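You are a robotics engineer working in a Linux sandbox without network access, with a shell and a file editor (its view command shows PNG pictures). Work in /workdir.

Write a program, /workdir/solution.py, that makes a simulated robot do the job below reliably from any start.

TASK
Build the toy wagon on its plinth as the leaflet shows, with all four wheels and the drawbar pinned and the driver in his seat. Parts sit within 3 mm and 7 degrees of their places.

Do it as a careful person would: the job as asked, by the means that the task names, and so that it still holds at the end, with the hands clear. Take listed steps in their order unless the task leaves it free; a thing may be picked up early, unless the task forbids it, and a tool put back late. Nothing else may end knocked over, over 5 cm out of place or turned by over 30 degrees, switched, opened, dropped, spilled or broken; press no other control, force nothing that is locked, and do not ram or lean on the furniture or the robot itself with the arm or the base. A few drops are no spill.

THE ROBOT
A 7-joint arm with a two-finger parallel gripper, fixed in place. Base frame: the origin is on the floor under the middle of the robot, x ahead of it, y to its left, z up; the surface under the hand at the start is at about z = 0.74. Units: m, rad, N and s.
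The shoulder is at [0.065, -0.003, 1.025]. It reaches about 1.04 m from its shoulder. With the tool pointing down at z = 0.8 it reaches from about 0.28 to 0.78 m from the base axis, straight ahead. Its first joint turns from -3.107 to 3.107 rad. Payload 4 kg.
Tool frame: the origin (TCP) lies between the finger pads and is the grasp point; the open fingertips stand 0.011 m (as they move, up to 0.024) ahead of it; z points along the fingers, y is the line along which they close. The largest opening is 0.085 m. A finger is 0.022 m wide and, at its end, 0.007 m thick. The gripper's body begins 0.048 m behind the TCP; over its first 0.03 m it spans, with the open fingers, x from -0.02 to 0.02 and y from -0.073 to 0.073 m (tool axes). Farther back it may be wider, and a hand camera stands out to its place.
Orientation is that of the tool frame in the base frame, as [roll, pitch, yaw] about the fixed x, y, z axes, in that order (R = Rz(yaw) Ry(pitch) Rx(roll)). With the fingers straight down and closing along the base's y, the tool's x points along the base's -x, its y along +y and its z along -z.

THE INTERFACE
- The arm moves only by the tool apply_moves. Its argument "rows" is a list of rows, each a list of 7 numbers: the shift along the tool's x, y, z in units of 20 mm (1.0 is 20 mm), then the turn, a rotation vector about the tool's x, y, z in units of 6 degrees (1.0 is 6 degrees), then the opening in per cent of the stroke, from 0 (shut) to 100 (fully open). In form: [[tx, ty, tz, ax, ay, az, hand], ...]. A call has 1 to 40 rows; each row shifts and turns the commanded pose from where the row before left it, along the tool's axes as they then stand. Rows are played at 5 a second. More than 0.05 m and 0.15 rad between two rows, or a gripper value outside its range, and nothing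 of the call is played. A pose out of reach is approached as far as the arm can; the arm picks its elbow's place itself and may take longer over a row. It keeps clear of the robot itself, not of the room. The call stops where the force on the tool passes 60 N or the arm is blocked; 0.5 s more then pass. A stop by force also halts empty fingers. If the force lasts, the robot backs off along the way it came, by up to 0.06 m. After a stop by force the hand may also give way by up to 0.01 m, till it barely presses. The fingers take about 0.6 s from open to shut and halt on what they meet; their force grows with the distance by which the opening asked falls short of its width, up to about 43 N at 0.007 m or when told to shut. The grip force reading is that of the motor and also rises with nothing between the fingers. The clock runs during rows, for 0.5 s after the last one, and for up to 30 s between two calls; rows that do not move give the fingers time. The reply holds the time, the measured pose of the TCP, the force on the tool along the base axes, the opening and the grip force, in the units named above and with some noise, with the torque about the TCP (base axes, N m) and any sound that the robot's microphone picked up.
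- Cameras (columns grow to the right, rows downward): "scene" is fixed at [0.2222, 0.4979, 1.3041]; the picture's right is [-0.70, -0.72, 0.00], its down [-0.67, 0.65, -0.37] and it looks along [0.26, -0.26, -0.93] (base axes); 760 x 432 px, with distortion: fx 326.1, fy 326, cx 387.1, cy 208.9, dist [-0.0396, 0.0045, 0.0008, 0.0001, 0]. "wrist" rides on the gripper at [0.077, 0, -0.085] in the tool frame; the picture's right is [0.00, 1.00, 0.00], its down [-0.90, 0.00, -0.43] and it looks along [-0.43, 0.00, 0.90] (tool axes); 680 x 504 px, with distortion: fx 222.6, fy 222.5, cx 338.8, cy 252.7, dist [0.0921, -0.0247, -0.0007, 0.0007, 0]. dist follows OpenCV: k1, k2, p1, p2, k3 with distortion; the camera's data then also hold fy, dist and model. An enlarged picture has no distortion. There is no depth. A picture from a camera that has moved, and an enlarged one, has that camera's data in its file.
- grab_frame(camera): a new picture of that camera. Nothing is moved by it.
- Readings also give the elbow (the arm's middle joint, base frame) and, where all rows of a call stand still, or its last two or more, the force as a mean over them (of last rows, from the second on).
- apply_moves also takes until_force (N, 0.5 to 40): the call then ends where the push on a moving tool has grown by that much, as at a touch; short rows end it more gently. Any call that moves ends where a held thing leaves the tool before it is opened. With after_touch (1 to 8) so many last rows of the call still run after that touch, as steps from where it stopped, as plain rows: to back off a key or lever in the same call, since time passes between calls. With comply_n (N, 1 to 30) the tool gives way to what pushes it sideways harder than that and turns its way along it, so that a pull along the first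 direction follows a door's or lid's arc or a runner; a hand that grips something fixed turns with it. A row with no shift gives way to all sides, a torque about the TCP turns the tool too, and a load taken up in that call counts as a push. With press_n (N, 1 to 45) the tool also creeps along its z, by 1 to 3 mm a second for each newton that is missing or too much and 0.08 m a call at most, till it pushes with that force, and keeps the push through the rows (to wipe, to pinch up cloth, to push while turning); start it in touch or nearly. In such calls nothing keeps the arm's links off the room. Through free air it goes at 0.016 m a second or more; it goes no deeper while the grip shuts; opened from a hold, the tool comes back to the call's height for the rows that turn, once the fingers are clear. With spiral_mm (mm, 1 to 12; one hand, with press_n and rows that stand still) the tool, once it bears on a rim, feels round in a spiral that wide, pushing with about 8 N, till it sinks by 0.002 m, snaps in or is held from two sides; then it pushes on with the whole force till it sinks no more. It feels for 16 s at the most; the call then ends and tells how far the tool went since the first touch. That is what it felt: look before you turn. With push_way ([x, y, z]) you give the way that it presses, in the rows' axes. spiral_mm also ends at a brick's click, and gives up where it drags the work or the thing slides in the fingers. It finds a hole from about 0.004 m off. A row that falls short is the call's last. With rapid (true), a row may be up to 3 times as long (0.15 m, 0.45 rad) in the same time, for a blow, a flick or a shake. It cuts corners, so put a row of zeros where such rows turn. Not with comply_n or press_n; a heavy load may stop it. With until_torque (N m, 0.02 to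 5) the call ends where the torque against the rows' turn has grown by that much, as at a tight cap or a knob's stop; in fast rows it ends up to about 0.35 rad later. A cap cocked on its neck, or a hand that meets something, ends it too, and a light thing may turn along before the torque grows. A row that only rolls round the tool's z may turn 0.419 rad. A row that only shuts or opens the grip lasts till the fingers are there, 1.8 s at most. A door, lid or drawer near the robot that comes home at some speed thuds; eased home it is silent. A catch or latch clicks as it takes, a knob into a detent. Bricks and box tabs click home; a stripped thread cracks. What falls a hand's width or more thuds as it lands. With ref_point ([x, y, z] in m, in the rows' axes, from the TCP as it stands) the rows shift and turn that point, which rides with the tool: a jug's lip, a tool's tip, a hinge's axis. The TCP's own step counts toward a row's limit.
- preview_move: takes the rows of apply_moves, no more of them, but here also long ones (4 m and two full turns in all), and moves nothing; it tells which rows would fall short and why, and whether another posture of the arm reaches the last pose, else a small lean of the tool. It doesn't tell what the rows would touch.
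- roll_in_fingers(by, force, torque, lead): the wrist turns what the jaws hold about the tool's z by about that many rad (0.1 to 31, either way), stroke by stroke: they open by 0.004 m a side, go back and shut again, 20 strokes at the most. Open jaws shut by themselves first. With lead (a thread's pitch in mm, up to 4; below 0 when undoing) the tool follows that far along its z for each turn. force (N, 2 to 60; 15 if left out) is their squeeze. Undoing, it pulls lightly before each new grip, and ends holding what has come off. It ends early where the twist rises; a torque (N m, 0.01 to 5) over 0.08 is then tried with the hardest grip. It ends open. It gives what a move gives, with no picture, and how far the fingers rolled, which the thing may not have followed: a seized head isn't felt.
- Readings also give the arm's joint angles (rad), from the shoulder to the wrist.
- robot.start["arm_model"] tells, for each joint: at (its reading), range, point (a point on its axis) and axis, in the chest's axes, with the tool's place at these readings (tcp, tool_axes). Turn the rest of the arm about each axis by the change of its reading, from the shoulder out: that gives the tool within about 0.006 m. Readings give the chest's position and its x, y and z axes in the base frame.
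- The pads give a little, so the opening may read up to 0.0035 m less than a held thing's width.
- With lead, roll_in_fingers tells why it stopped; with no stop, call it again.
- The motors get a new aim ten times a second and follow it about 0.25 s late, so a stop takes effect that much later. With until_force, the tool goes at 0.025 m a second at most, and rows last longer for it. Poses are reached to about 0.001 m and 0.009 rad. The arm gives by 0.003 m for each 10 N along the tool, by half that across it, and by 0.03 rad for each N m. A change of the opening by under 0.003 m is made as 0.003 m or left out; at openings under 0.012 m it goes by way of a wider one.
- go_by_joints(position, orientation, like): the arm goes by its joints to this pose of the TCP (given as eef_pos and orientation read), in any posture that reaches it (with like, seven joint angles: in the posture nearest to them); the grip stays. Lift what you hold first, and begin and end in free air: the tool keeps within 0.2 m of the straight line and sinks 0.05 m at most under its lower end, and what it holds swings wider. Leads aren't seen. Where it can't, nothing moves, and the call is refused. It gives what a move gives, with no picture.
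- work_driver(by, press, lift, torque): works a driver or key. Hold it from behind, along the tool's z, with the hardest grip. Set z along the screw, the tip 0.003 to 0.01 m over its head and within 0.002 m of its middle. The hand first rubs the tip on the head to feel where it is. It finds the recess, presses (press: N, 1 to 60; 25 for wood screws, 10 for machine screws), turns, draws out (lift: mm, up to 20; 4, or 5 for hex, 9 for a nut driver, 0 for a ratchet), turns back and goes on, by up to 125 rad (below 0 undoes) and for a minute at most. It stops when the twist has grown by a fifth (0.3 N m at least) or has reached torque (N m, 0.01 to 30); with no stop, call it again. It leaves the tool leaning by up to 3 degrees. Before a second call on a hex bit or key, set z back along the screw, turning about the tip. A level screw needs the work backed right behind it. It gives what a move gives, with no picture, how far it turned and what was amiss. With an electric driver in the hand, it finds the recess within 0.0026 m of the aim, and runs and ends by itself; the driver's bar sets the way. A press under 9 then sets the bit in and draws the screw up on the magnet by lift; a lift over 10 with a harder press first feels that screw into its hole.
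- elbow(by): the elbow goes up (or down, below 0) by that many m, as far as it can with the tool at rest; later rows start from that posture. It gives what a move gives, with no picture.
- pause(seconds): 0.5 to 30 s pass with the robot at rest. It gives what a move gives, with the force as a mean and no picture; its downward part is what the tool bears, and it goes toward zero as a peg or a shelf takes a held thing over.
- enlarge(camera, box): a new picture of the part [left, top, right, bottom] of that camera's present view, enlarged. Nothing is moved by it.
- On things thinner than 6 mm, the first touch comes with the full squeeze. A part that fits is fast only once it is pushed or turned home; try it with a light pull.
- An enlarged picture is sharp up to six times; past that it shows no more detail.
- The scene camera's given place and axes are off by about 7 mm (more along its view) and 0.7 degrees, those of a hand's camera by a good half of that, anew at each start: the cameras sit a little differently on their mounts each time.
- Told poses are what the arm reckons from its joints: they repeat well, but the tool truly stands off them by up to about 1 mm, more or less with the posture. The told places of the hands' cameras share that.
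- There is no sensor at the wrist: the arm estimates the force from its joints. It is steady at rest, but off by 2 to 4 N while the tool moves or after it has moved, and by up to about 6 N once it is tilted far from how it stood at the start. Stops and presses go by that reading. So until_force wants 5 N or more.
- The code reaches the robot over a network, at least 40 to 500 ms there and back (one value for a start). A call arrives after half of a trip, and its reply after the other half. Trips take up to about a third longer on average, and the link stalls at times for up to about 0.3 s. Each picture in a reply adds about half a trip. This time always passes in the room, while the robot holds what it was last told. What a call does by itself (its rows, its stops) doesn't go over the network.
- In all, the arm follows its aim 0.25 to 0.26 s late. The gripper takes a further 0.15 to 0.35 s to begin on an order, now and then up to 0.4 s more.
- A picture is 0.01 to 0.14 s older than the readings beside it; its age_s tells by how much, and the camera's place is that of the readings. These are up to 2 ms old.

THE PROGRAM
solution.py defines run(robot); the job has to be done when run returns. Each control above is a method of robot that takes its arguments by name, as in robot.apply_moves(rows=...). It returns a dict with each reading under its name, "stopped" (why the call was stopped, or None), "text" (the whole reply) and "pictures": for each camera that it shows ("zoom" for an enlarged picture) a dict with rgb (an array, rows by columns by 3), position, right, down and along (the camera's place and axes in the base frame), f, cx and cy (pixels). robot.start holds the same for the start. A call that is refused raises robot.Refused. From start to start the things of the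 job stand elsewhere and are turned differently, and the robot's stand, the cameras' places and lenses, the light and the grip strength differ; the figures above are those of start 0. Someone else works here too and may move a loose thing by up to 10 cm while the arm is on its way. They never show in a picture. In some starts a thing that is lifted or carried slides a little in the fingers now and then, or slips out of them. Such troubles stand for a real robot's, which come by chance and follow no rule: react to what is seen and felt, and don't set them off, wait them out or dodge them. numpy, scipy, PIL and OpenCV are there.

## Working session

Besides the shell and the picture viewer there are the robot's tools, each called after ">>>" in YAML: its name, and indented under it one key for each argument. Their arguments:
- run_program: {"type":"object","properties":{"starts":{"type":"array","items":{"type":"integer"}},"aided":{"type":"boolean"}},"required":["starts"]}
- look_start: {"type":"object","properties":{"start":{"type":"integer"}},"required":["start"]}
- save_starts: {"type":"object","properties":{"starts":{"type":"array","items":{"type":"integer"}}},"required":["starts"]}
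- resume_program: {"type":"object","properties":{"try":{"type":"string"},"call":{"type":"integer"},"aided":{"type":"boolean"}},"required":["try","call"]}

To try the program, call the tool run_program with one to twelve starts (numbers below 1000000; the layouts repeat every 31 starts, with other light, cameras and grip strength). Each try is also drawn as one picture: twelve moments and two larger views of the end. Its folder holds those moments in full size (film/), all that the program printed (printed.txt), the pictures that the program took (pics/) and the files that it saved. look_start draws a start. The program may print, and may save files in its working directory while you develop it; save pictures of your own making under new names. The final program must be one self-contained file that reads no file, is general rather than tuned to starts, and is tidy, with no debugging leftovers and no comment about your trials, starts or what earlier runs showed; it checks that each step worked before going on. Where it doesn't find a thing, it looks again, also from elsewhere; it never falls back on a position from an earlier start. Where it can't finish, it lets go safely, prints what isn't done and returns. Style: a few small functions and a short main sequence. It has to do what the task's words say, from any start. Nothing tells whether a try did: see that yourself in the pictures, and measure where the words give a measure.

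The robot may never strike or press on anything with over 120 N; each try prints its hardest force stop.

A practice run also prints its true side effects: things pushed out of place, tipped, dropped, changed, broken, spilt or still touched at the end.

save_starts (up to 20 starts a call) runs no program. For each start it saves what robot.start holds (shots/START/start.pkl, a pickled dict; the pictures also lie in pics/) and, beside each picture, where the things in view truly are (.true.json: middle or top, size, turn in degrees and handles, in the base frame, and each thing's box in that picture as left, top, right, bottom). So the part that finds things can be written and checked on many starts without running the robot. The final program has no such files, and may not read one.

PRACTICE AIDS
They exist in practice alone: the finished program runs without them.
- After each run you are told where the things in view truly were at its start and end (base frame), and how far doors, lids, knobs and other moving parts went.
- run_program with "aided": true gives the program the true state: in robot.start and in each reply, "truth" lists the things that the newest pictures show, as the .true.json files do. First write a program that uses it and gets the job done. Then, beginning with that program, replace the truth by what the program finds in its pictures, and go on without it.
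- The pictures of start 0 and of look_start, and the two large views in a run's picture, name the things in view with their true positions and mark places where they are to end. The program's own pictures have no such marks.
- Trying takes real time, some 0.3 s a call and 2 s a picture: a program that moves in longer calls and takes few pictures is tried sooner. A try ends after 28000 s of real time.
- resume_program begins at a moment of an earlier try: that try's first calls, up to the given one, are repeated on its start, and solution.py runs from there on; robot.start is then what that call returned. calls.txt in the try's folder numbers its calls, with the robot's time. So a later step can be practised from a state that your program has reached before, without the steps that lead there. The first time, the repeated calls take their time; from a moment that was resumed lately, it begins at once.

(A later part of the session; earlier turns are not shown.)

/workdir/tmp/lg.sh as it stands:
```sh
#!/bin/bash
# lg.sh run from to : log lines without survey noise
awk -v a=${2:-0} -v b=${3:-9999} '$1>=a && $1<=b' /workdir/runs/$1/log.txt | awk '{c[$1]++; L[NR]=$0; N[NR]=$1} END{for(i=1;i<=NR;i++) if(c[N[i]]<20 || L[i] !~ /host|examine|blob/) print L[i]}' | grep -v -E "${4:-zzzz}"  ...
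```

>>> run_program:
  starts: [16,12,17,2,19,27,30,24,3,1]
  aided: true

```text
start 16: the program ran to its end; ended at 522 s after 238 calls; force stops 0; side effects: wagon pin2 is still touched; picture: runs/026_start16/film.png
truly, at the start (base frame, m): wooden linchpin middle [0.433, 0.594, 0.759], turned -31.0 degrees; wooden linchpin middle [0.796, 0.098, 0.759], turned 43.0 degrees; wooden linchpin middle [0.562, 0.148, 0.759], turned -180.0 degrees; wagon wheel middle [0.388, 0.493, 0.783], turned 49.0 degrees; wagon wheel middle [0.447, 0.561, 0.783], turned 49.0 degrees; wagon wheel middle [0.684, 0.239, 0.783], turned 49.0 degrees; wagon wheel middle [0.742, 0.307, 0.783], turned 49.0 degrees; turned stake middle [0.282, 0.599, 0.789], turned -41.0 degrees; turned stake middle [0.311, 0.633, 0.789], turned -41.0 degrees; turned stake middle [0.316, 0.57, 0.789], turned -41.0 degrees; turned stake middle [0.345, 0.604, 0.789], turned -41.0 degrees; side rail middle [0.904, 0.165, 0.757], turned 169.0 degrees; side rail middle [0.76, 0.196, 0.757], turned -97.0 degrees; drawbar middle [0.494, 0.26, 0.757], turned -149.0 degrees; wagon seat middle [0.656, 0.293, 0.773], turned 96.0 degrees; toy driver middle [0.401, 0.319, 0.778], turned -168.0 degrees
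truly, at the end (base frame, m): wooden linchpin middle [0.551, 0.502, 0.79], turned 83.0 degrees; wooden linchpin middle [0.677, 0.277, 0.836], turned 85.0 degrees; wooden linchpin middle [0.433, 0.594, 0.759], turned -31.0 degrees; wooden linchpin middle [0.797, 0.098, 0.759], turned 43.0 degrees; wagon wheel middle [0.564, 0.491, 0.787], turned 50.0 degrees; wagon wheel middle [0.656, 0.413, 0.787], turned 49.0 degrees; wagon wheel middle [0.575, 0.318, 0.787], turned 49.0 degrees; turned stake middle [0.282, 0.599, 0.789], turned -41.0 degrees; turned stake middle [0.311, 0.633, 0.789], turned -41.0 degrees; turned stake middle [0.316, 0.57, 0.789], turned -41.0 degrees; turned stake middle [0.345, 0.604, 0.789], turned -41.0 degrees; side rail middle [0.904, 0.165, 0.757], turned 169.0 degrees; side rail middle [0.76, 0.196, 0.757], turned -97.0 degrees; drawbar middle [0.494, 0.26, 0.757], turned -149.0 degrees; wagon seat middle [0.579, 0.185, 0.776], turned -41.0 degrees; toy driver middle [0.401, 0.319, 0.778], turned -168.0 degrees
209:Setback: the arm finds no way there (it found no way there; nothing moved) | 212:Setback: the arm finds no way there (it found no way there; nothing moved) | 215:Setback: the arm finds no way there (it found no way there; nothing moved) | 218:Setback: the arm finds no way there (it found no way there; nothing moved) | 221:Setback: the arm finds no way there (it found no way there; nothing moved) | 224:Setback: the arm finds no way there (it found no way there; nothing moved) | 227:Setback: the arm finds no way there (it found no way there; nothing moved) | 230:Setback: the arm finds no way there (it found no way there; nothing moved) | 230:WATCHDOG setbacks | 230 calls 768s cpu 31s

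start 12: the program ran to its end; ended at 1926 s after 823 calls; force stops 0; side effects: none; picture: runs/026_start12/film.png
truly, at the start (base frame, m): wooden linchpin middle [0.199, 0.705, 0.759], turned 173.0 degrees; wooden linchpin middle [0.427, 0.345, 0.759], turned 165.0 degrees; wooden linchpin middle [0.691, 0.248, 0.759], turned 51.0 degrees; wooden linchpin middle [0.363, 0.302, 0.759], turned -126.0 degrees; wagon wheel middle [0.328, 0.56, 0.783], turned 49.0 degrees; wagon wheel middle [0.387, 0.628, 0.783], turned 49.0 degrees; wagon wheel middle [0.62, 0.302, 0.783], turned 49.0 degrees; wagon wheel middle [0.68, 0.37, 0.783], turned 49.0 degrees; turned stake middle [0.222, 0.667, 0.789], turned -41.0 degrees; turned stake middle [0.252, 0.701, 0.789], turned -41.0 degrees; turned stake middle [0.256, 0.638, 0.789], turned -41.0 degrees; turned stake middle [0.286, 0.671, 0.789], turned -41.0 degrees; side rail middle [0.625, 0.097, 0.757], turned 61.0 degrees; side rail middle [0.803, 0.165, 0.757], turned 112.0 degrees; drawbar middle [0.591, 0.406, 0.757], turned 111.0 degrees; wagon seat middle [0.527, 0.166, 0.773], turned -51.0 degrees
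truly, at the end (base frame, m): wooden linchpin middle [0.45, 0.403, 0.812], turned 76.0 degrees; wooden linchpin middle [0.409, 0.474, 0.79], turned -96.0 degrees; wooden linchpin middle [0.49, 0.567, 0.79], turned -96.0 degrees; wooden linchpin middle [0.526, 0.372, 0.79], turned 45.0 degrees; wooden linchpin middle [0.607, 0.466, 0.79], turned -124.0 degrees; wagon wheel middle [0.422, 0.462, 0.787], turned 49.0 degrees; wagon wheel middle [0.503, 0.556, 0.787], turned 49.0 degrees; wagon wheel middle [0.513, 0.383, 0.787], turned 49.0 degrees; wagon wheel middle [0.594, 0.477, 0.787], turned 49.0 degrees; turned stake middle [0.524, 0.445, 0.837], turned -163.0 degrees; turned stake middle [0.482, 0.482, 0.837], turned -56.0 degrees; turned stake middle [0.583, 0.513, 0.837], turned -131.0 degrees; turned stake middle [0.541, 0.55, 0.837], turned -74.0 degrees; side rail middle [0.512, 0.516, 0.864], turned 139.0 degrees; side rail middle [0.554, 0.479, 0.864], turned 139.0 degrees; drawbar middle [0.425, 0.373, 0.792], turned -39.0 degrees
295:Setback: the fingers have missed the linchpin | 410:Shove linchpin [-26. 390. -56.] [-45.   0.   0.] [ 0.33 -0.09 -0.94] | 692:Setback: the driver does not go in | 763:Setback: the driver does not go in | 823:The wagon is built. | 823 calls 2604s cpu 132s

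start 17: the program ran to its end; ended at 2856 s after 1101 calls; force stops 0; side effects: none; picture: runs/026_start17/film.png
truly, at the start (base frame, m): wooden linchpin middle [0.214, 0.546, 0.759], turned 146.0 degrees; wooden linchpin middle [0.256, 0.765, 0.759], turned -97.0 degrees; wooden linchpin middle [0.185, 0.765, 0.759], turned 30.0 degrees; wooden linchpin middle [0.334, 0.267, 0.759], turned 74.0 degrees; wagon wheel middle [0.282, 0.535, 0.783], turned 43.0 degrees; wagon wheel middle [0.347, 0.596, 0.783], turned 43.0 degrees; wagon wheel middle [0.549, 0.251, 0.783], turned 43.0 degrees; wagon wheel middle [0.615, 0.313, 0.783], turned 43.0 degrees; turned stake middle [0.187, 0.651, 0.789], turned -47.0 degrees; turned stake middle [0.22, 0.682, 0.789], turned -47.0 degrees; turned stake middle [0.218, 0.619, 0.789], turned -47.0 degrees; turned stake middle [0.251, 0.65, 0.789], turned -47.0 degrees; side rail middle [0.584, 0.391, 0.757], turned -74.0 degrees; side rail middle [0.713, 0.245, 0.757], turned 3.0 degrees; drawbar middle [0.078, 0.667, 0.757], turned -47.0 degrees; wagon seat middle [0.606, 0.149, 0.773], turned 161.0 degrees
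truly, at the end (base frame, m): wooden linchpin middle [0.273, 0.673, 0.759], turned -136.0 degrees; wagon wheel middle [0.45, 0.342, 0.787], turned 44.0 degrees; wagon wheel middle [0.54, 0.427, 0.787], turned 44.0 degrees; turned stake middle [0.188, 0.651, 0.789], turned -47.0 degrees; turned stake middle [0.22, 0.682, 0.789], turned -46.0 degrees; turned stake middle [0.218, 0.619, 0.789], turned -47.0 degrees; turned stake middle [0.251, 0.649, 0.789], turned -47.0 degrees; side rail middle [0.268, 0.376, 0.757], turned -16.0 degrees; side rail middle [0.713, 0.245, 0.757], turned 3.0 degrees; drawbar middle [0.361, 0.34, 0.792], turned -46.0 degrees; wagon seat middle [0.606, 0.149, 0.773], turned 161.0 degrees; toy driver middle [0.205, 0.441, 0.778], turned 139.0 degrees; toy wagon leaflet middle [0.42, 0.796, 0.873], turned -47.0 degrees; wagon chassis middle [0.453, 0.428, 0.795], turned -46.0 degrees; grey jig board middle [0.41, 0.386, 0.765], turned -47.0 degrees
chpin [ 40. 302. -58.] [ 18. -30.   0.] [-0.2   0.74 -0.64] | 883:Shove linchpin [ 40. 302. -58.] [ 18. -30.   0.] [-0.2   0.74 -0.64] | 895:Shove linchpin [ 40. 302. -58.] [ 18. -30.   0.] [-0.2   0.74 -0.64] | 907:Shove linchpin [ 40. 302. -58.] [ 18. -30.   0.] [-0.2   0.74 -0.64] | 919:Shove linchpin [ 40. 302. -58.] [ 18. -30.   0.] [-0.2   0.74 -0.64] | 931:Shove linchpin [ 40. 302. -58.] [ 18. -30.   0.] [-0.2   0.74 -0.64] | 943:Shove linchpin [ 40. 302. -58.] [ 18. -30.   0.] [-0.2   0.74 -0.64] | 955:Shove linchpin [ 40. 301. -56.] [ 18. -30.   0.] [ 0.2   0.74 -0.64] | 967:Shove linchpin [ 40. 301. -56.] [ 18. -30.   0.] [ 0.2   0.74 -0.64] | 979:Shove linchpin [ 40. 301. -56.] [ 18. -30.   0.] [ 0.2   0.74 -0.64] | 987:Setback: no headway is made with the linchpin | 1003:Shove linchpin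 [ 40. 301. -56.] [ 18. -30.   0.] [ 0.2   0.74 -0.64] | 1015:Shove linchpin [ 40. 301. -56.] [ 18. -30.   0.] [ 0.2   0.74 -0.64] | 1027:Shove linchpin [ 40. 301. -56.] [ 21. -21.   0.] [-0.2   0.74 -0.64] | 1039:Shove linchpin [ 40. 301. -56.] [ 18. -30.   0.] [ 0.2   0.74 -0.64] | 1051:Shove linchpin [ 40. 301. -56.] [ 21. -21.   0.] [-0.2   0.74 -0.64] | 1063:Shove linchpin [ 40. 301. -56.] [ 18. -30.   0.] [ 0.2   0.74 -0.64] | 1075:Shove linchpin [ 40. 301. -56.] [ 18. -30.   0.] [ 0.2   0.74 -0.64] | 1087:Shove linchpin [ 40. 301. -56.] [ 21. -21.   0.] [-0.2   0.74 -0.64] | 1099:Shove linchpin [ 40. 301. -56.] [ 18. -30.   0.] [ 0.2   0.74 -0.64] | 1101:WATCHDOG calls or time | 1101 calls 3006s cpu 305s

start 2: the program ran to its end; ended at 2635 s after 1101 calls; force stops 0; side effects: none; picture: runs/026_start2/film.png
truly, at the start (base frame, m): wooden linchpin middle [0.091, 0.427, 0.759], turned 34.0 degrees; wooden linchpin middle [0.158, 0.541, 0.759], turned -101.0 degrees; wooden linchpin middle [0.142, 0.353, 0.759], turned 153.0 degrees; wooden linchpin middle [0.576, 0.15, 0.759], turned -170.0 degrees; wooden linchpin middle [0.357, 0.306, 0.759], turned 23.0 degrees; wagon wheel middle [0.234, 0.502, 0.783], turned 50.0 degrees; wagon wheel middle [0.292, 0.57, 0.783], turned 50.0 degrees; wagon wheel middle [0.532, 0.25, 0.783], turned 50.0 degrees; wagon wheel middle [0.59, 0.319, 0.783], turned 50.0 degrees; turned stake middle [0.127, 0.607, 0.789], turned -40.0 degrees; turned stake middle [0.156, 0.641, 0.789], turned -40.0 degrees; turned stake middle [0.161, 0.578, 0.789], turned -40.0 degrees; turned stake middle [0.19, 0.612, 0.789], turned -40.0 degrees; side rail middle [0.675, 0.32, 0.757], turned -66.0 degrees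; side rail middle [0.696, 0.159, 0.757], turned 116.0 degrees; drawbar middle [0.19, 0.686, 0.757], turned -126.0 degrees
truly, at the end (base frame, m): wooden linchpin middle [0.317, 0.418, 0.79], turned 104.0 degrees; wooden linchpin middle [0.173, 0.537, 0.757], turned -94.0 degrees; wooden linchpin middle [0.397, 0.513, 0.79], turned -97.0 degrees; wooden linchpin middle [0.435, 0.318, 0.79], turned 85.0 degrees; wooden linchpin middle [0.515, 0.412, 0.79], turned 66.0 degrees; wagon wheel middle [0.329, 0.408, 0.787], turned 49.0 degrees; wagon wheel middle [0.411, 0.502, 0.787], turned 49.0 degrees; wagon wheel middle [0.422, 0.329, 0.787], turned 50.0 degrees; wagon wheel middle [0.503, 0.423, 0.787], turned -131.0 degrees; turned stake middle [0.126, 0.607, 0.789], turned -40.0 degrees; turned stake middle [0.155, 0.641, 0.789], turned -40.0 degrees; turned stake middle [0.161, 0.578, 0.789], turned -40.0 degrees; turned stake middle [0.19, 0.612, 0.789], turned -40.0 degrees; side rail middle [0.675, 0.32, 0.757], turned -66.0 degrees; side rail middle [0.696, 0.159, 0.757], turned 116.0 degrees; drawbar middle [0.333, 0.319, 0.792], turned -41.0 degrees
n [-63. 265. -58.] [-11. -11.   0.] [-0.2   0.74 -0.64] | 953:Shove linchpin [-63. 265. -58.] [-11. -11.   0.] [-0.2   0.74 -0.64] | 961:Shove linchpin [-63. 265. -58.] [-11. -11.   0.] [-0.2   0.74 -0.64] | 969:Shove linchpin [-63. 265. -58.] [-11. -11.   0.] [-0.2   0.74 -0.64] | 977:Shove linchpin [-64. 265. -58.] [-11. -11.   0.] [-0.2   0.74 -0.64] | 985:Shove linchpin [-63. 265. -58.] [-11. -11.   0.] [-0.2   0.74 -0.64] | 993:Shove linchpin [-63. 265. -58.] [-11. -11.   0.] [-0.2   0.74 -0.64] | 1001:Shove linchpin [-63. 265. -58.] [-11. -11.   0.] [-0.2   0.74 -0.64] | 1009:Shove linchpin [-63. 265.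 -58.] [-11. -11.   0.] [-0.2   0.74 -0.64] | 1017:Shove linchpin [-63. 265. -58.] [-11. -11.   0.] [-0.2   0.74 -0.64] | 1025:Shove linchpin [-63. 265. -58.] [-11. -11.   0.] [-0.2   0.74 -0.64] | 1033:Shove linchpin [-63. 265. -58.] [-11. -11.   0.] [-0.2   0.74 -0.64] | 1041:Shove linchpin [-64. 265. -58.] [-11. -11.   0.] [-0.2   0.74 -0.64] | 1049:Shove linchpin [-63. 265. -58.] [-11. -11.   0.] [-0.2   0.74 -0.64] | 1057:Shove linchpin [-63. 265. -58.] [-11. -11.   0.] [-0.2   0.74 -0.64] | 1065:Shove linchpin [-63. 265. -58.] [-11. -11.   0.] [-0.2   0.74 -0.64] | 1073:Shove linchpin [-63. 265. -58.] [-11. -11.   0.] [-0.2   0.74 -0.64] | 1081:Shove linchpin [-63. 265. -58.] [-11. -11.   0.] [-0.2   0.74 -0.64] | 1089:Shove linchpin [-64. 265. -58.] [-11. -11.   0.] [-0.2   0.74 -0.64] | 1097:Setback: no headway is made with the linchpin | 1101:WATCHDOG calls or time | 1101 calls 2864s cpu 237s

start 19: the program ran to its end; ended at 1726 s after 823 calls; force stops 0; side effects: none; picture: runs/026_start19/film.png
truly, at the start (base frame, m): wooden linchpin middle [0.245, 0.348, 0.759], turned 50.0 degrees; wooden linchpin middle [0.287, 0.156, 0.757], turned -112.0 degrees; wooden linchpin middle [0.087, 0.425, 0.759], turned 117.0 degrees; wooden linchpin middle [0.443, 0.052, 0.759], turned -164.0 degrees; wooden linchpin middle [0.713, -0.038, 0.759], turned 107.0 degrees; wagon wheel middle [0.287, 0.402, 0.783], turned 45.0 degrees; wagon wheel middle [0.35, 0.466, 0.783], turned 45.0 degrees; wagon wheel middle [0.563, 0.126, 0.783], turned 45.0 degrees; wagon wheel middle [0.626, 0.19, 0.783], turned 45.0 degrees; turned stake middle [0.188, 0.516, 0.789], turned -45.0 degrees; turned stake middle [0.22, 0.548, 0.789], turned -45.0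 degrees; turned stake middle [0.22, 0.484, 0.789], turned -45.0 degrees; turned stake middle [0.252, 0.516, 0.789], turned -45.0 degrees; side rail middle [0.655, 0.036, 0.757], turned 85.0 degrees; side rail middle [0.64, 0.144, 0.757], turned -44.0 degrees; drawbar middle [0.161, 0.601, 0.757], turned 127.0 degrees
truly, at the end (base frame, m): wooden linchpin middle [0.45, 0.4, 0.79], turned 77.0 degrees; wooden linchpin middle [0.56, 0.29, 0.79], turned -32.0 degrees; wooden linchpin middle [0.363, 0.312, 0.79], turned 102.0 degrees; wooden linchpin middle [0.399, 0.239, 0.812], turned 162.0 degrees; wooden linchpin middle [0.472, 0.203, 0.79], turned 37.0 degrees; wagon wheel middle [0.374, 0.3, 0.787], turned -135.0 degrees; wagon wheel middle [0.462, 0.388, 0.787], turned -135.0 degrees; wagon wheel middle [0.461, 0.214, 0.787], turned -135.0 degrees; wagon wheel middle [0.548, 0.302, 0.787], turned -135.0 degrees; turned stake middle [0.475, 0.276, 0.837], turned -78.0 degrees; turned stake middle [0.436, 0.315, 0.837], turned -91.0 degrees; turned stake middle [0.539, 0.339, 0.837], turned -103.0 degrees; turned stake middle [0.499, 0.378, 0.837], turned -79.0 degrees; side rail middle [0.468, 0.346, 0.864], turned 135.0 degrees; side rail middle [0.506, 0.308, 0.864], turned -45.0 degrees; drawbar middle [0.371, 0.21, 0.792], turned -45.0 degrees
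177:Setback: the fingers meet something on their way to the linchpin | 193:Shove linchpin [-225.   18.  -58.] [30.  0.  0.] [-0.33 -0.09 -0.94] | 439:Setback: no way is found to take the linchpin | 455:Setback: no way is found to take the linchpin | 471:Shove linchpin [-186. -165.  -56.] [ -0. -70.   0.] [ 0.74  0.2  -0.64] | 479:Shove linchpin [-189. -205.  -58.] [-14. -14.   0.] [ 0.54  0.54 -0.64] | 482:Setback: something is in the way | 759:Setback: the seat does not go in | 823:The wagon is built. | 823 calls 2524s cpu 148s

start 27: the program ran to its end; ended at 1929 s after 787 calls; force stops 0; side effects: none; picture: runs/026_start27/film.png
truly, at the start (base frame, m): wooden linchpin middle [0.303, 0.616, 0.759], turned 141.0 degrees; wooden linchpin middle [0.427, 0.209, 0.759], turned -94.0 degrees; wooden linchpin middle [0.213, 0.448, 0.759], turned 87.0 degrees; wooden linchpin middle [0.706, 0.071, 0.759], turned 38.0 degrees; wagon wheel middle [0.426, 0.448, 0.783], turned 43.0 degrees; wagon wheel middle [0.492, 0.508, 0.783], turned 43.0 degrees; wagon wheel middle [0.689, 0.16, 0.783], turned 43.0 degrees; wagon wheel middle [0.755, 0.221, 0.783], turned 43.0 degrees; turned stake middle [0.332, 0.566, 0.789], turned -47.0 degrees; turned stake middle [0.366, 0.596, 0.789], turned -47.0 degrees; turned stake middle [0.363, 0.532, 0.789], turned -47.0 degrees; turned stake middle [0.396, 0.563, 0.789], turned -47.0 degrees; side rail middle [0.716, 0.31, 0.757], turned 179.0 degrees; side rail middle [0.806, 0.043, 0.757], turned -167.0 degrees; drawbar middle [0.447, 0.328, 0.757], turned -179.0 degrees; wagon seat middle [0.665, -0.009, 0.773], turned 43.0 degrees
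truly, at the end (base frame, m): wooden linchpin middle [0.497, 0.354, 0.79], turned -58.0 degrees; wooden linchpin middle [0.693, 0.324, 0.79], turned 144.0 degrees; wooden linchpin middle [0.589, 0.438, 0.79], turned -15.0 degrees; wooden linchpin middle [0.602, 0.24, 0.79], turned -172.0 degrees; wooden linchpin middle [0.53, 0.279, 0.812], turned -23.0 degrees; wagon wheel middle [0.509, 0.341, 0.787], turned 42.0 degrees; wagon wheel middle [0.6, 0.425, 0.787], turned -138.0 degrees; wagon wheel middle [0.59, 0.252, 0.787], turned -138.0 degrees; wagon wheel middle [0.682, 0.336, 0.787], turned 42.0 degrees; turned stake middle [0.608, 0.313, 0.837], turned -78.0 degrees; turned stake middle [0.571, 0.354, 0.837], turned -93.0 degrees; turned stake middle [0.675, 0.374, 0.837], turned -138.0 degrees; turned stake middle [0.637, 0.415, 0.837], turned -149.0 degrees; side rail middle [0.604, 0.385, 0.864], turned -47.0 degrees; side rail middle [0.641, 0.344, 0.864], turned -47.0 degrees; drawbar middle [0.501, 0.253, 0.792], turned -47.0 degrees
427:Shove linchpin [ -96. -274.  -56.] [10. 17.  0.] [-0.2  -0.74 -0.64] | 435:Shove linchpin [ -96. -275.  -56.] [14. 14.  0.] [-0.54 -0.54 -0.64] | 696:Shove side rail [ -43. -360.  -58.] [-16.  58.   0.] [ 0.24 -0.24 -0.94] | 787:The wagon is built. | 787 calls 2875s cpu 111s

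start 30: the program ran to its end; ended at 1732 s after 772 calls; force stops 0; side effects: none; picture: runs/026_start30/film.png
truly, at the start (base frame, m): wooden linchpin middle [0.233, 0.707, 0.759], turned -166.0 degrees; wooden linchpin middle [0.432, 0.525, 0.759], turned -68.0 degrees; wooden linchpin middle [0.125, 0.641, 0.754], turned -110.0 degrees; wooden linchpin middle [0.362, 0.32, 0.759], turned -171.0 degrees; wooden linchpin middle [0.434, 0.27, 0.759], turned -22.0 degrees; wagon wheel middle [0.356, 0.529, 0.783], turned 48.0 degrees; wagon wheel middle [0.416, 0.596, 0.783], turned 48.0 degrees; wagon wheel middle [0.647, 0.27, 0.783], turned 48.0 degrees; wagon wheel middle [0.707, 0.337, 0.783], turned 48.0 degrees; turned stake middle [0.251, 0.637, 0.789], turned -42.0 degrees; turned stake middle [0.281, 0.67, 0.789], turned -42.0 degrees; turned stake middle [0.285, 0.607, 0.789], turned -42.0 degrees; turned stake middle [0.315, 0.64, 0.789], turned -42.0 degrees; side rail middle [0.66, 0.428, 0.757], turned -96.0 degrees; side rail middle [0.665, 0.232, 0.757], turned 140.0 degrees; drawbar middle [0.284, 0.399, 0.757], turned -119.0 degrees
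truly, at the end (base frame, m): wooden linchpin middle [0.437, 0.443, 0.79], turned 103.0 degrees; wooden linchpin middle [0.552, 0.34, 0.79], turned -58.0 degrees; wooden linchpin middle [0.477, 0.372, 0.812], turned 50.0 degrees; wooden linchpin middle [0.52, 0.535, 0.79], turned 50.0 degrees; wooden linchpin middle [0.635, 0.432, 0.79], turned -99.0 degrees; wagon wheel middle [0.449, 0.432, 0.787], turned -132.0 degrees; wagon wheel middle [0.532, 0.524, 0.787], turned 48.0 degrees; wagon wheel middle [0.622, 0.443, 0.787], turned 48.0 degrees; wagon wheel middle [0.539, 0.351, 0.787], turned -132.0 degrees; turned stake middle [0.51, 0.45, 0.837], turned -86.0 degrees; turned stake middle [0.551, 0.413, 0.837], turned -27.0 degrees; turned stake middle [0.611, 0.479, 0.837], turned -162.0 degrees; turned stake middle [0.57, 0.517, 0.837], turned -132.0 degrees; side rail middle [0.54, 0.483, 0.864], turned -42.0 degrees; side rail middle [0.582, 0.446, 0.864], turned 138.0 degrees; drawbar middle [0.451, 0.343, 0.792], turned -42.0 degrees
117:Setback: the fingers have missed the linchpin | 459:Setback: things have moved at the linchpin | 772:The wagon is built. | 772 calls 2512s cpu 98s

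start 24: the program ran to its end; ended at 2001 s after 840 calls; force stops 0; side effects: wagon pin3 on the floor; picture: runs/026_start24/film.png
truly, at the start (base frame, m): wooden linchpin middle [0.523, 0.414, 0.759], turned 114.0 degrees; wooden linchpin middle [0.351, 0.55, 0.759], turned 82.0 degrees; wooden linchpin middle [0.34, 0.625, 0.759], turned 148.0 degrees; wooden linchpin middle [0.689, 0.081, 0.759], turned -108.0 degrees; wooden linchpin middle [0.764, -0.003, 0.759], turned 156.0 degrees; wagon wheel middle [0.375, 0.376, 0.783], turned 41.0 degrees; wagon wheel middle [0.443, 0.435, 0.783], turned 41.0 degrees; wagon wheel middle [0.63, 0.081, 0.783], turned 41.0 degrees; wagon wheel middle [0.698, 0.14, 0.783], turned 41.0 degrees; turned stake middle [0.285, 0.497, 0.789], turned -49.0 degrees; turned stake middle [0.319, 0.526, 0.789], turned -49.0 degrees; turned stake middle [0.315, 0.463, 0.789], turned -49.0 degrees; turned stake middle [0.349, 0.492, 0.789], turned -49.0 degrees; side rail middle [0.437, 0.19, 0.757], turned -152.0 degrees; side rail middle [0.8, -0.056, 0.757], turned -68.0 degrees; drawbar middle [0.326, 0.275, 0.757], turned -49.0 degrees
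truly, at the end (base frame, m): wooden linchpin middle [0.444, 0.28, 0.79], turned -102.0 degrees; wooden linchpin middle [0.639, 0.245, 0.79], turned 55.0 degrees; wooden linchpin middle [0.538, 0.361, 0.79], turned -131.0 degrees; wooden linchpin middle [0.545, 0.164, 0.79], turned -150.0 degrees; wagon wheel middle [0.455, 0.267, 0.787], turned -139.0 degrees; wagon wheel middle [0.549, 0.349, 0.787], turned 41.0 degrees; wagon wheel middle [0.534, 0.176, 0.787], turned -139.0 degrees; wagon wheel middle [0.628, 0.258, 0.787], turned -139.0 degrees; turned stake middle [0.285, 0.497, 0.789], turned -49.0 degrees; turned stake middle [0.319, 0.526, 0.789], turned -49.0 degrees; turned stake middle [0.315, 0.463, 0.789], turned -49.0 degrees; turned stake middle [0.349, 0.492, 0.789], turned -49.0 degrees; side rail middle [0.673, -0.141, 0.757], turned 131.0 degrees; side rail middle [0.8, -0.056, 0.757], turned -68.0 degrees; drawbar middle [0.445, 0.179, 0.792], turned -49.0 degrees; wagon seat middle [0.348, 0.186, 0.773], turned 46.0 degrees
102:Setback: the arm finds no way there (it found no way there; nothing moved) | 133:Setback: the arm finds no way there (it found no way there; nothing moved) | 147:Setback: the arm finds no way there (it found no way there; nothing moved) | 239:Setback: things have moved at the linchpin | 255:Shove linchpin [-157. -394.  -56.] [-5. 19.  0.] [ 0. -0. -1.] | 284:Shove linchpin [-159. -393.  -56.] [-7. 13.  0.] [-0. -0. -1.] | 366:Shove linchpin [-157. -392.  -58.] [-5. 19.  0.] [ 0. -0. -1.] | 435:Shove linchpin [-160. -390.  -56.] [-4. 14.  0.] [ 0. -0. -1.] | 511:Shove linchpin [-161. -388.  -56.] [-5.  9.  0.] [-0. -0. -1.] | 673:Setback: no spare linchpin is to be seen | 731:Setback: no spare linchpin is to be seen | 784:Setback: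 no spare linchpin is to be seen | 837:Setback: no spare linchpin is to be seen | 837:WATCHDOG setbacks | 837 calls 2297s cpu 160s

start 3: the program ran to its end; ended at 2727 s after 1101 calls; force stops 0; side effects: none; picture: runs/026_start3/film.png
truly, at the start (base frame, m): wooden linchpin middle [0.271, 0.577, 0.759], turned -2.0 degrees; wooden linchpin middle [0.358, 0.492, 0.759], turned -129.0 degrees; wooden linchpin middle [0.484, 0.265, 0.759], turned -104.0 degrees; wooden linchpin middle [0.469, 0.17, 0.759], turned -111.0 degrees; wooden linchpin middle [0.863, 0.152, 0.757], turned 119.0 degrees; wagon wheel middle [0.449, 0.448, 0.783], turned 38.0 degrees; wagon wheel middle [0.519, 0.504, 0.783], turned 38.0 degrees; wagon wheel middle [0.69, 0.142, 0.783], turned 38.0 degrees; wagon wheel middle [0.761, 0.198, 0.783], turned 38.0 degrees; turned stake middle [0.365, 0.573, 0.789], turned -52.0 degrees; turned stake middle [0.4, 0.601, 0.789], turned -52.0 degrees; turned stake middle [0.392, 0.538, 0.789], turned -52.0 degrees; turned stake middle [0.428, 0.565, 0.789], turned -52.0 degrees; side rail middle [0.625, -0.024, 0.757], turned 45.0 degrees; side rail middle [0.833, 0.06, 0.757], turned 109.0 degrees; drawbar middle [0.579, 0.436, 0.757], turned -32.0 degrees
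truly, at the end (base frame, m): wooden linchpin middle [0.361, 0.492, 0.757], turned -124.0 degrees; wooden linchpin middle [0.611, 0.426, 0.79], turned -86.0 degrees; wagon wheel middle [0.524, 0.336, 0.787], turned 38.0 degrees; wagon wheel middle [0.621, 0.413, 0.787], turned 38.0 degrees; wagon wheel middle [0.599, 0.241, 0.787], turned -142.0 degrees; turned stake middle [0.365, 0.573, 0.789], turned -52.0 degrees; turned stake middle [0.4, 0.601, 0.789], turned -52.0 degrees; turned stake middle [0.393, 0.538, 0.789], turned -52.0 degrees; turned stake middle [0.428, 0.565, 0.789], turned -52.0 degrees; side rail middle [0.625, -0.024, 0.757], turned 45.0 degrees; side rail middle [0.833, 0.06, 0.757], turned 109.0 degrees; drawbar middle [0.51, 0.248, 0.792], turned -52.0 degrees; wagon seat middle [0.785, -0.025, 0.773], turned 130.0 degrees; toy driver middle [0.623, 0.124, 0.778], turned -110.0 degrees; grey jig board middle [0.563, 0.29, 0.765], turned -52.0 degrees; wagon chassis middle [0.61, 0.327, 0.795], turned -52.0 degrees
] [10.  0.  0.] [-0.2   0.74 -0.64] | 938:Shove linchpin [-93. 285. -58.] [10.  0.  0.] [-0.2   0.74 -0.64] | 946:Shove linchpin [-93. 284. -58.] [10.  0.  0.] [-0.2   0.74 -0.64] | 954:Shove linchpin [-93. 285. -58.] [10.  0.  0.] [-0.2   0.74 -0.64] | 962:Shove linchpin [-93. 285. -58.] [10.  0.  0.] [-0.2   0.74 -0.64] | 970:Shove linchpin [-93. 285. -58.] [10.  0.  0.] [-0.2   0.74 -0.64] | 978:Shove linchpin [-93. 285. -58.] [10.  0.  0.] [-0.2   0.74 -0.64] | 986:Shove linchpin [-93. 285. -58.] [10.  0.  0.] [-0.2   0.74 -0.64] | 994:Shove linchpin [-93. 285. -58.] [10.  0.  0.] [-0.2   0.74 -0.64] | 1002:Shove linchpin [-93. 285. -58.] [10.  0.  0.] [-0.2   0.74 -0.64] | 1010:Setback: no headway is made with the linchpin | 1026:Shove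 linchpin [-93. 285. -58.] [10.  0.  0.] [-0.2   0.74 -0.64] | 1034:Shove linchpin [-93. 285. -58.] [10.  0.  0.] [-0.2   0.74 -0.64] | 1042:Shove linchpin [-93. 285. -58.] [10.  0.  0.] [-0.2   0.74 -0.64] | 1050:Shove linchpin [-93. 284. -58.] [ 11. -11.   0.] [-0.54  0.54 -0.64] | 1058:Shove linchpin [-93. 283. -58.] [10.  3.  0.] [-0.2   0.74 -0.64] | 1066:Shove linchpin [-93. 283. -58.] [10.  3.  0.] [-0.2   0.74 -0.64] | 1074:Shove linchpin [-93. 283. -58.] [10.  3.  0.] [-0.2   0.74 -0.64] | 1082:Shove linchpin [-93. 283. -58.] [10.  3.  0.] [-0.2   0.74 -0.64] | 1090:Shove linchpin [-93. 284. -58.] [10.  3.  0.] [-0.2   0.74 -0.64] | 1098:Shove linchpin [-93. 284. -58.] [10.  3.  0.] [-0.2   0.74 -0.64] | 1101:WATCHDOG calls or time | 1101 calls 2822s cpu 317s

start 1: the program ran to its end; ended at 1742 s after 749 calls; force stops 0; side effects: none; picture: runs/026_start1/film.png
truly, at the start (base frame, m): wooden linchpin middle [0.344, 0.377, 0.759], turned 142.0 degrees; wooden linchpin middle [0.593, 0.26, 0.759], turned 20.0 degrees; wooden linchpin middle [0.643, 0.353, 0.759], turned 35.0 degrees; wagon wheel middle [0.233, 0.588, 0.783], turned 49.0 degrees; wagon wheel middle [0.291, 0.656, 0.783], turned 49.0 degrees; wagon wheel middle [0.528, 0.333, 0.783], turned 49.0 degrees; wagon wheel middle [0.586, 0.401, 0.783], turned 49.0 degrees; side rail middle [0.51, 0.443, 0.757], turned -163.0 degrees; side rail middle [0.682, 0.206, 0.757], turned -35.0 degrees; drawbar middle [0.039, 0.739, 0.757], turned 176.0 degrees; wagon seat middle [0.587, 0.117, 0.773], turned 26.0 degrees; toy driver middle [0.707, 0.451, 0.751], turned 142.0 degrees
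truly, at the end (base frame, m): wooden linchpin middle [0.356, 0.433, 0.812], turned 107.0 degrees; wooden linchpin middle [0.432, 0.402, 0.79], turned -45.0 degrees; wooden linchpin middle [0.314, 0.503, 0.79], turned -86.0 degrees; wooden linchpin middle [0.395, 0.597, 0.79], turned 34.0 degrees; wooden linchpin middle [0.513, 0.496, 0.79], turned 89.0 degrees; wagon wheel middle [0.327, 0.492, 0.787], turned 49.0 degrees; wagon wheel middle [0.408, 0.586, 0.787], turned 49.0 degrees; wagon wheel middle [0.418, 0.413, 0.787], turned 49.0 degrees; wagon wheel middle [0.5, 0.507, 0.787], turned 49.0 degrees; turned stake middle [0.43, 0.475, 0.837], turned -23.0 degrees; turned stake middle [0.387, 0.511, 0.837], turned 65.0 degrees; turned stake middle [0.488, 0.543, 0.837], turned -116.0 degrees; turned stake middle [0.446, 0.58, 0.837], turned -10.0 degrees; side rail middle [0.416, 0.545, 0.864], turned -41.0 degrees; side rail middle [0.46, 0.509, 0.864], turned -41.0 degrees; drawbar middle [0.331, 0.403, 0.792], turned -40.0 degrees
551:Setback: the stake does not go in | 749:The wagon is built. | 749 calls 2366s cpu 130s
```

```bash
cd /workdir && sort -n tmp/mem.txt | tail -1; for r in 17 2 3; do echo "== $r"; grep -n -E "Shove|Setback" runs/026_start$r/log.txt | cut -d: -f2- | sed -E 's/ +/ /g' | head -7; done; tmp/lg.sh 026_start24 85 135 'host|STEP|loose|examine|track' | head -30;  tmp/lg.sh 026_start24 230 290 'host|STEP|loose|examine|track [^l]' | head -40
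```

```text
1655
== 17
 329 Setback: the fingers have missed the linchpin
 349 Shove linchpin [ 88. 380. -56.] [-25. 0. 0.] [ 0.15 0.55 -0.82]
 357 Shove linchpin [ 63. 378. -58.] [ 8. -13. 0.] [ 0.24 0.24 -0.94]
 471 Shove linchpin [ 40. 333. -57.] [ -0. -80. 0.] [ 0.09 0.33 -0.94]
 483 Shove linchpin [ 40. 320. -58.] [ -0. -70. 0.] [-0.09 0.33 -0.94]
 495 Shove linchpin [ 40. 312. -58.] [ -0. -60. 0.] [-0.09 0.33 -0.94]
 507 Shove linchpin [ 40. 305. -58.] [22. 12. 0.] [-0.2 0.74 -0.64]
== 2
 159 Setback: the linchpin has slipped out of the fingers
 425 Shove linchpin [-69. 282. -56.] [ -6. -24. 0.] [ 0.55 -0.15 -0.82]
 433 Shove linchpin [-63. 265. -58.] [-11. -11. 0.] [-0.2 0.74 -0.64]
 441 Shove linchpin [-63. 265. -58.] [-11. -11. 0.] [-0.2 0.74 -0.64]
 449 Shove linchpin [-63. 265. -58.] [-11. -11. 0.] [-0.2 0.74 -0.64]
 457 Shove linchpin [-63. 265. -58.] [-11. -11. 0.] [-0.2 0.74 -0.64]
 465 Shove linchpin [-63. 265. -58.] [-11. -11. 0.] [-0.2 0.74 -0.64]
== 3
 388 Shove linchpin [-96. 285. -56.] [ 14. -14. 0.] [-0.54 0.54 -0.64]
 396 Shove linchpin [-93. 285. -58.] [ 11. -11. 0.] [-0.54 0.54 -0.64]
 399 Setback: something is in the way
 415 Shove linchpin [-93. 285. -58.] [10. 0. 0.] [-0.2 0.74 -0.64]
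 423 Shove linchpin [-93. 285. -58.] [10. 0. 0.] [-0.2 0.74 -0.64]
 431 Shove linchpin [-93. 285. -58.] [10. 0. 0.] [-0.2 0.74 -0.64]
 439 Shove linchpin [-93. 285. -58.] [10. 0. 0.] [-0.2 0.74 -0.64]
 88 route 27.4 [([4, -255, -56], 10, [-129, -304, -53]), ([-129, -304, -61], 0, [63, 78, -48])]
 92 blob linchpin [-8.1 -234. -56. ] [1. 0.06 -0. ] 0.94
 92 route 27.4 [([4, -254, -56], 10, [-129, -304, -53]), ([-129, -304, -61], 0, [63, 78, -48])]
 98 shut 14 of 14 [0.5 0.3 -0.4] [2.1 -0.2 -2. ]
 102 Setback: the arm finds no way there (it found no way there; nothing moved)
 119 route 27.2 [([-175, -408, -63], 4, [-128, -304, -53]), ([-128, -304, -61], 0, [62, 78, -48])]
 123 blob linchpin [-159.5 -390.3 -56. ] [1. -0.01 0. ] 0.97
 123 route 29.2 [([-180, -401, -56], 8, [-128, -304, -53]), ([-128, -304, -61], 0, [62, 78, -48])]
 129 shut 13.6 of 14 [-0.3 0.1 -0.6] [1.2 -1.2 -1.4]
 133 Setback: the arm finds no way there (it found no way there; nothing moved)
 231 slid [-0. 0.7 -0.1] 0.86
 231 twisted [1.1 0.8 0.4] sunk -1.3 [-1.2 -0.7 4.2] ('wooden linch', array([62.9, 78.9, -24.3]), 1)
 233 slid [0.2 0.4 0.4] 0.84
 233 twisted [1.5 0.5 0.5] sunk -1.3 [-1.3 -1. 5.1] ('wooden linch', array([62.9, 78.9, -24.3]), 0)
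 237 route 27.2 [([-138, -382, -56], 6, [-128, -305, -51]), ([-128, -305, -59], 0, [63, -78, -48])]
 239 track linchpin [-155.2 -393.4 -55. ] 0.95
 239 blob linchpin [8.2 -338.2 -55.8] [1. 0. 0.] 0.84
 239 Setback: things have moved at the linchpin
 247 track linchpin [85.5 124. -55.5] 0.89
 247 track linchpin [42.6 338.9 -55.8] 0.9
 247 track linchpin [-157.4 -393.4 -55. ] 0.91
 247 track linchpin [4.1 -341.5 -55.8] 0.48
 251 track linchpin [85.6 124. -55.5] 0.9
 251 track linchpin [44.5 343.5 -55.8] 0.57
 251 track linchpin [-160.2 -395. -55. ] 0.52
 251 track linchpin [-5.6 -345.9 -56. ] 0.47
 251 route 27.3 [([-142, -381, -55], 7, [-128, -305, -52]), ([-128, -305, -60], 0, [63, -77, -48])]
 255 blob linchpin [-157. -394.2 -55.9] [1. 0.04 -0. ] 0.96
 255 route 27.2 [([-138, -382, -56], 7, [-128, -305, -52]), ([-128, -305, -60], 0, [63, -77, -48])]
 255 Shove linchpin [-157. -394. -56.] [-5. 19. 0.] [0. -0. -1.]
 263 route 37.7 [([30, 361, -56], 13, [-140, -378, -56]), ([-140, -378, -56], 7, [-128, -305, -52]), ([-128, -305, -60], 0, [63, -77, -48])]
 267 blob linchpin [42.5 339.2 -55.9] [1. -0.02 0. ] 0.86
 267 route 40.5 [([27, 356, -56], 12, [-140, -378, -56]), ([-140, -378, -56], 7, [-128, -305, -52]), ([-128, -305, -60], 0, [63, -77, -48])]
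 269 track linchpin [41.9 340.2 -55.7] 0.99
 273 shut 14 of 14 [-0.2 -0.5 -0.4] [-0.4 -0.7 -0.8]
 280 route 27.2 [([-139, -379, -56], 7, [-128, -305, -52]), ([-128, -305, -60], 0, [63, -77, -48])]
 284 blob seat [-35.8 -412.6 -39.6] [0.54 0.19 0.82] 0.15
 284 blob seat [-52.6 -422.5 -39. ] [-0.79 0.12 0.6 ] 0.1
 284 blob linchpin [-158.9 -392.6 -55.9] [0.99 0.12 -0. ] 0.92
 284 route 27.2 [([-139, -381, -56], 7, [-128, -305, -52]), ([-128, -305, -60], 0, [63, -77, -48])]
 284 Shove linchpin [-159. -393. -56.] [-7. 13. 0.] [-0. -0. -1.]
```

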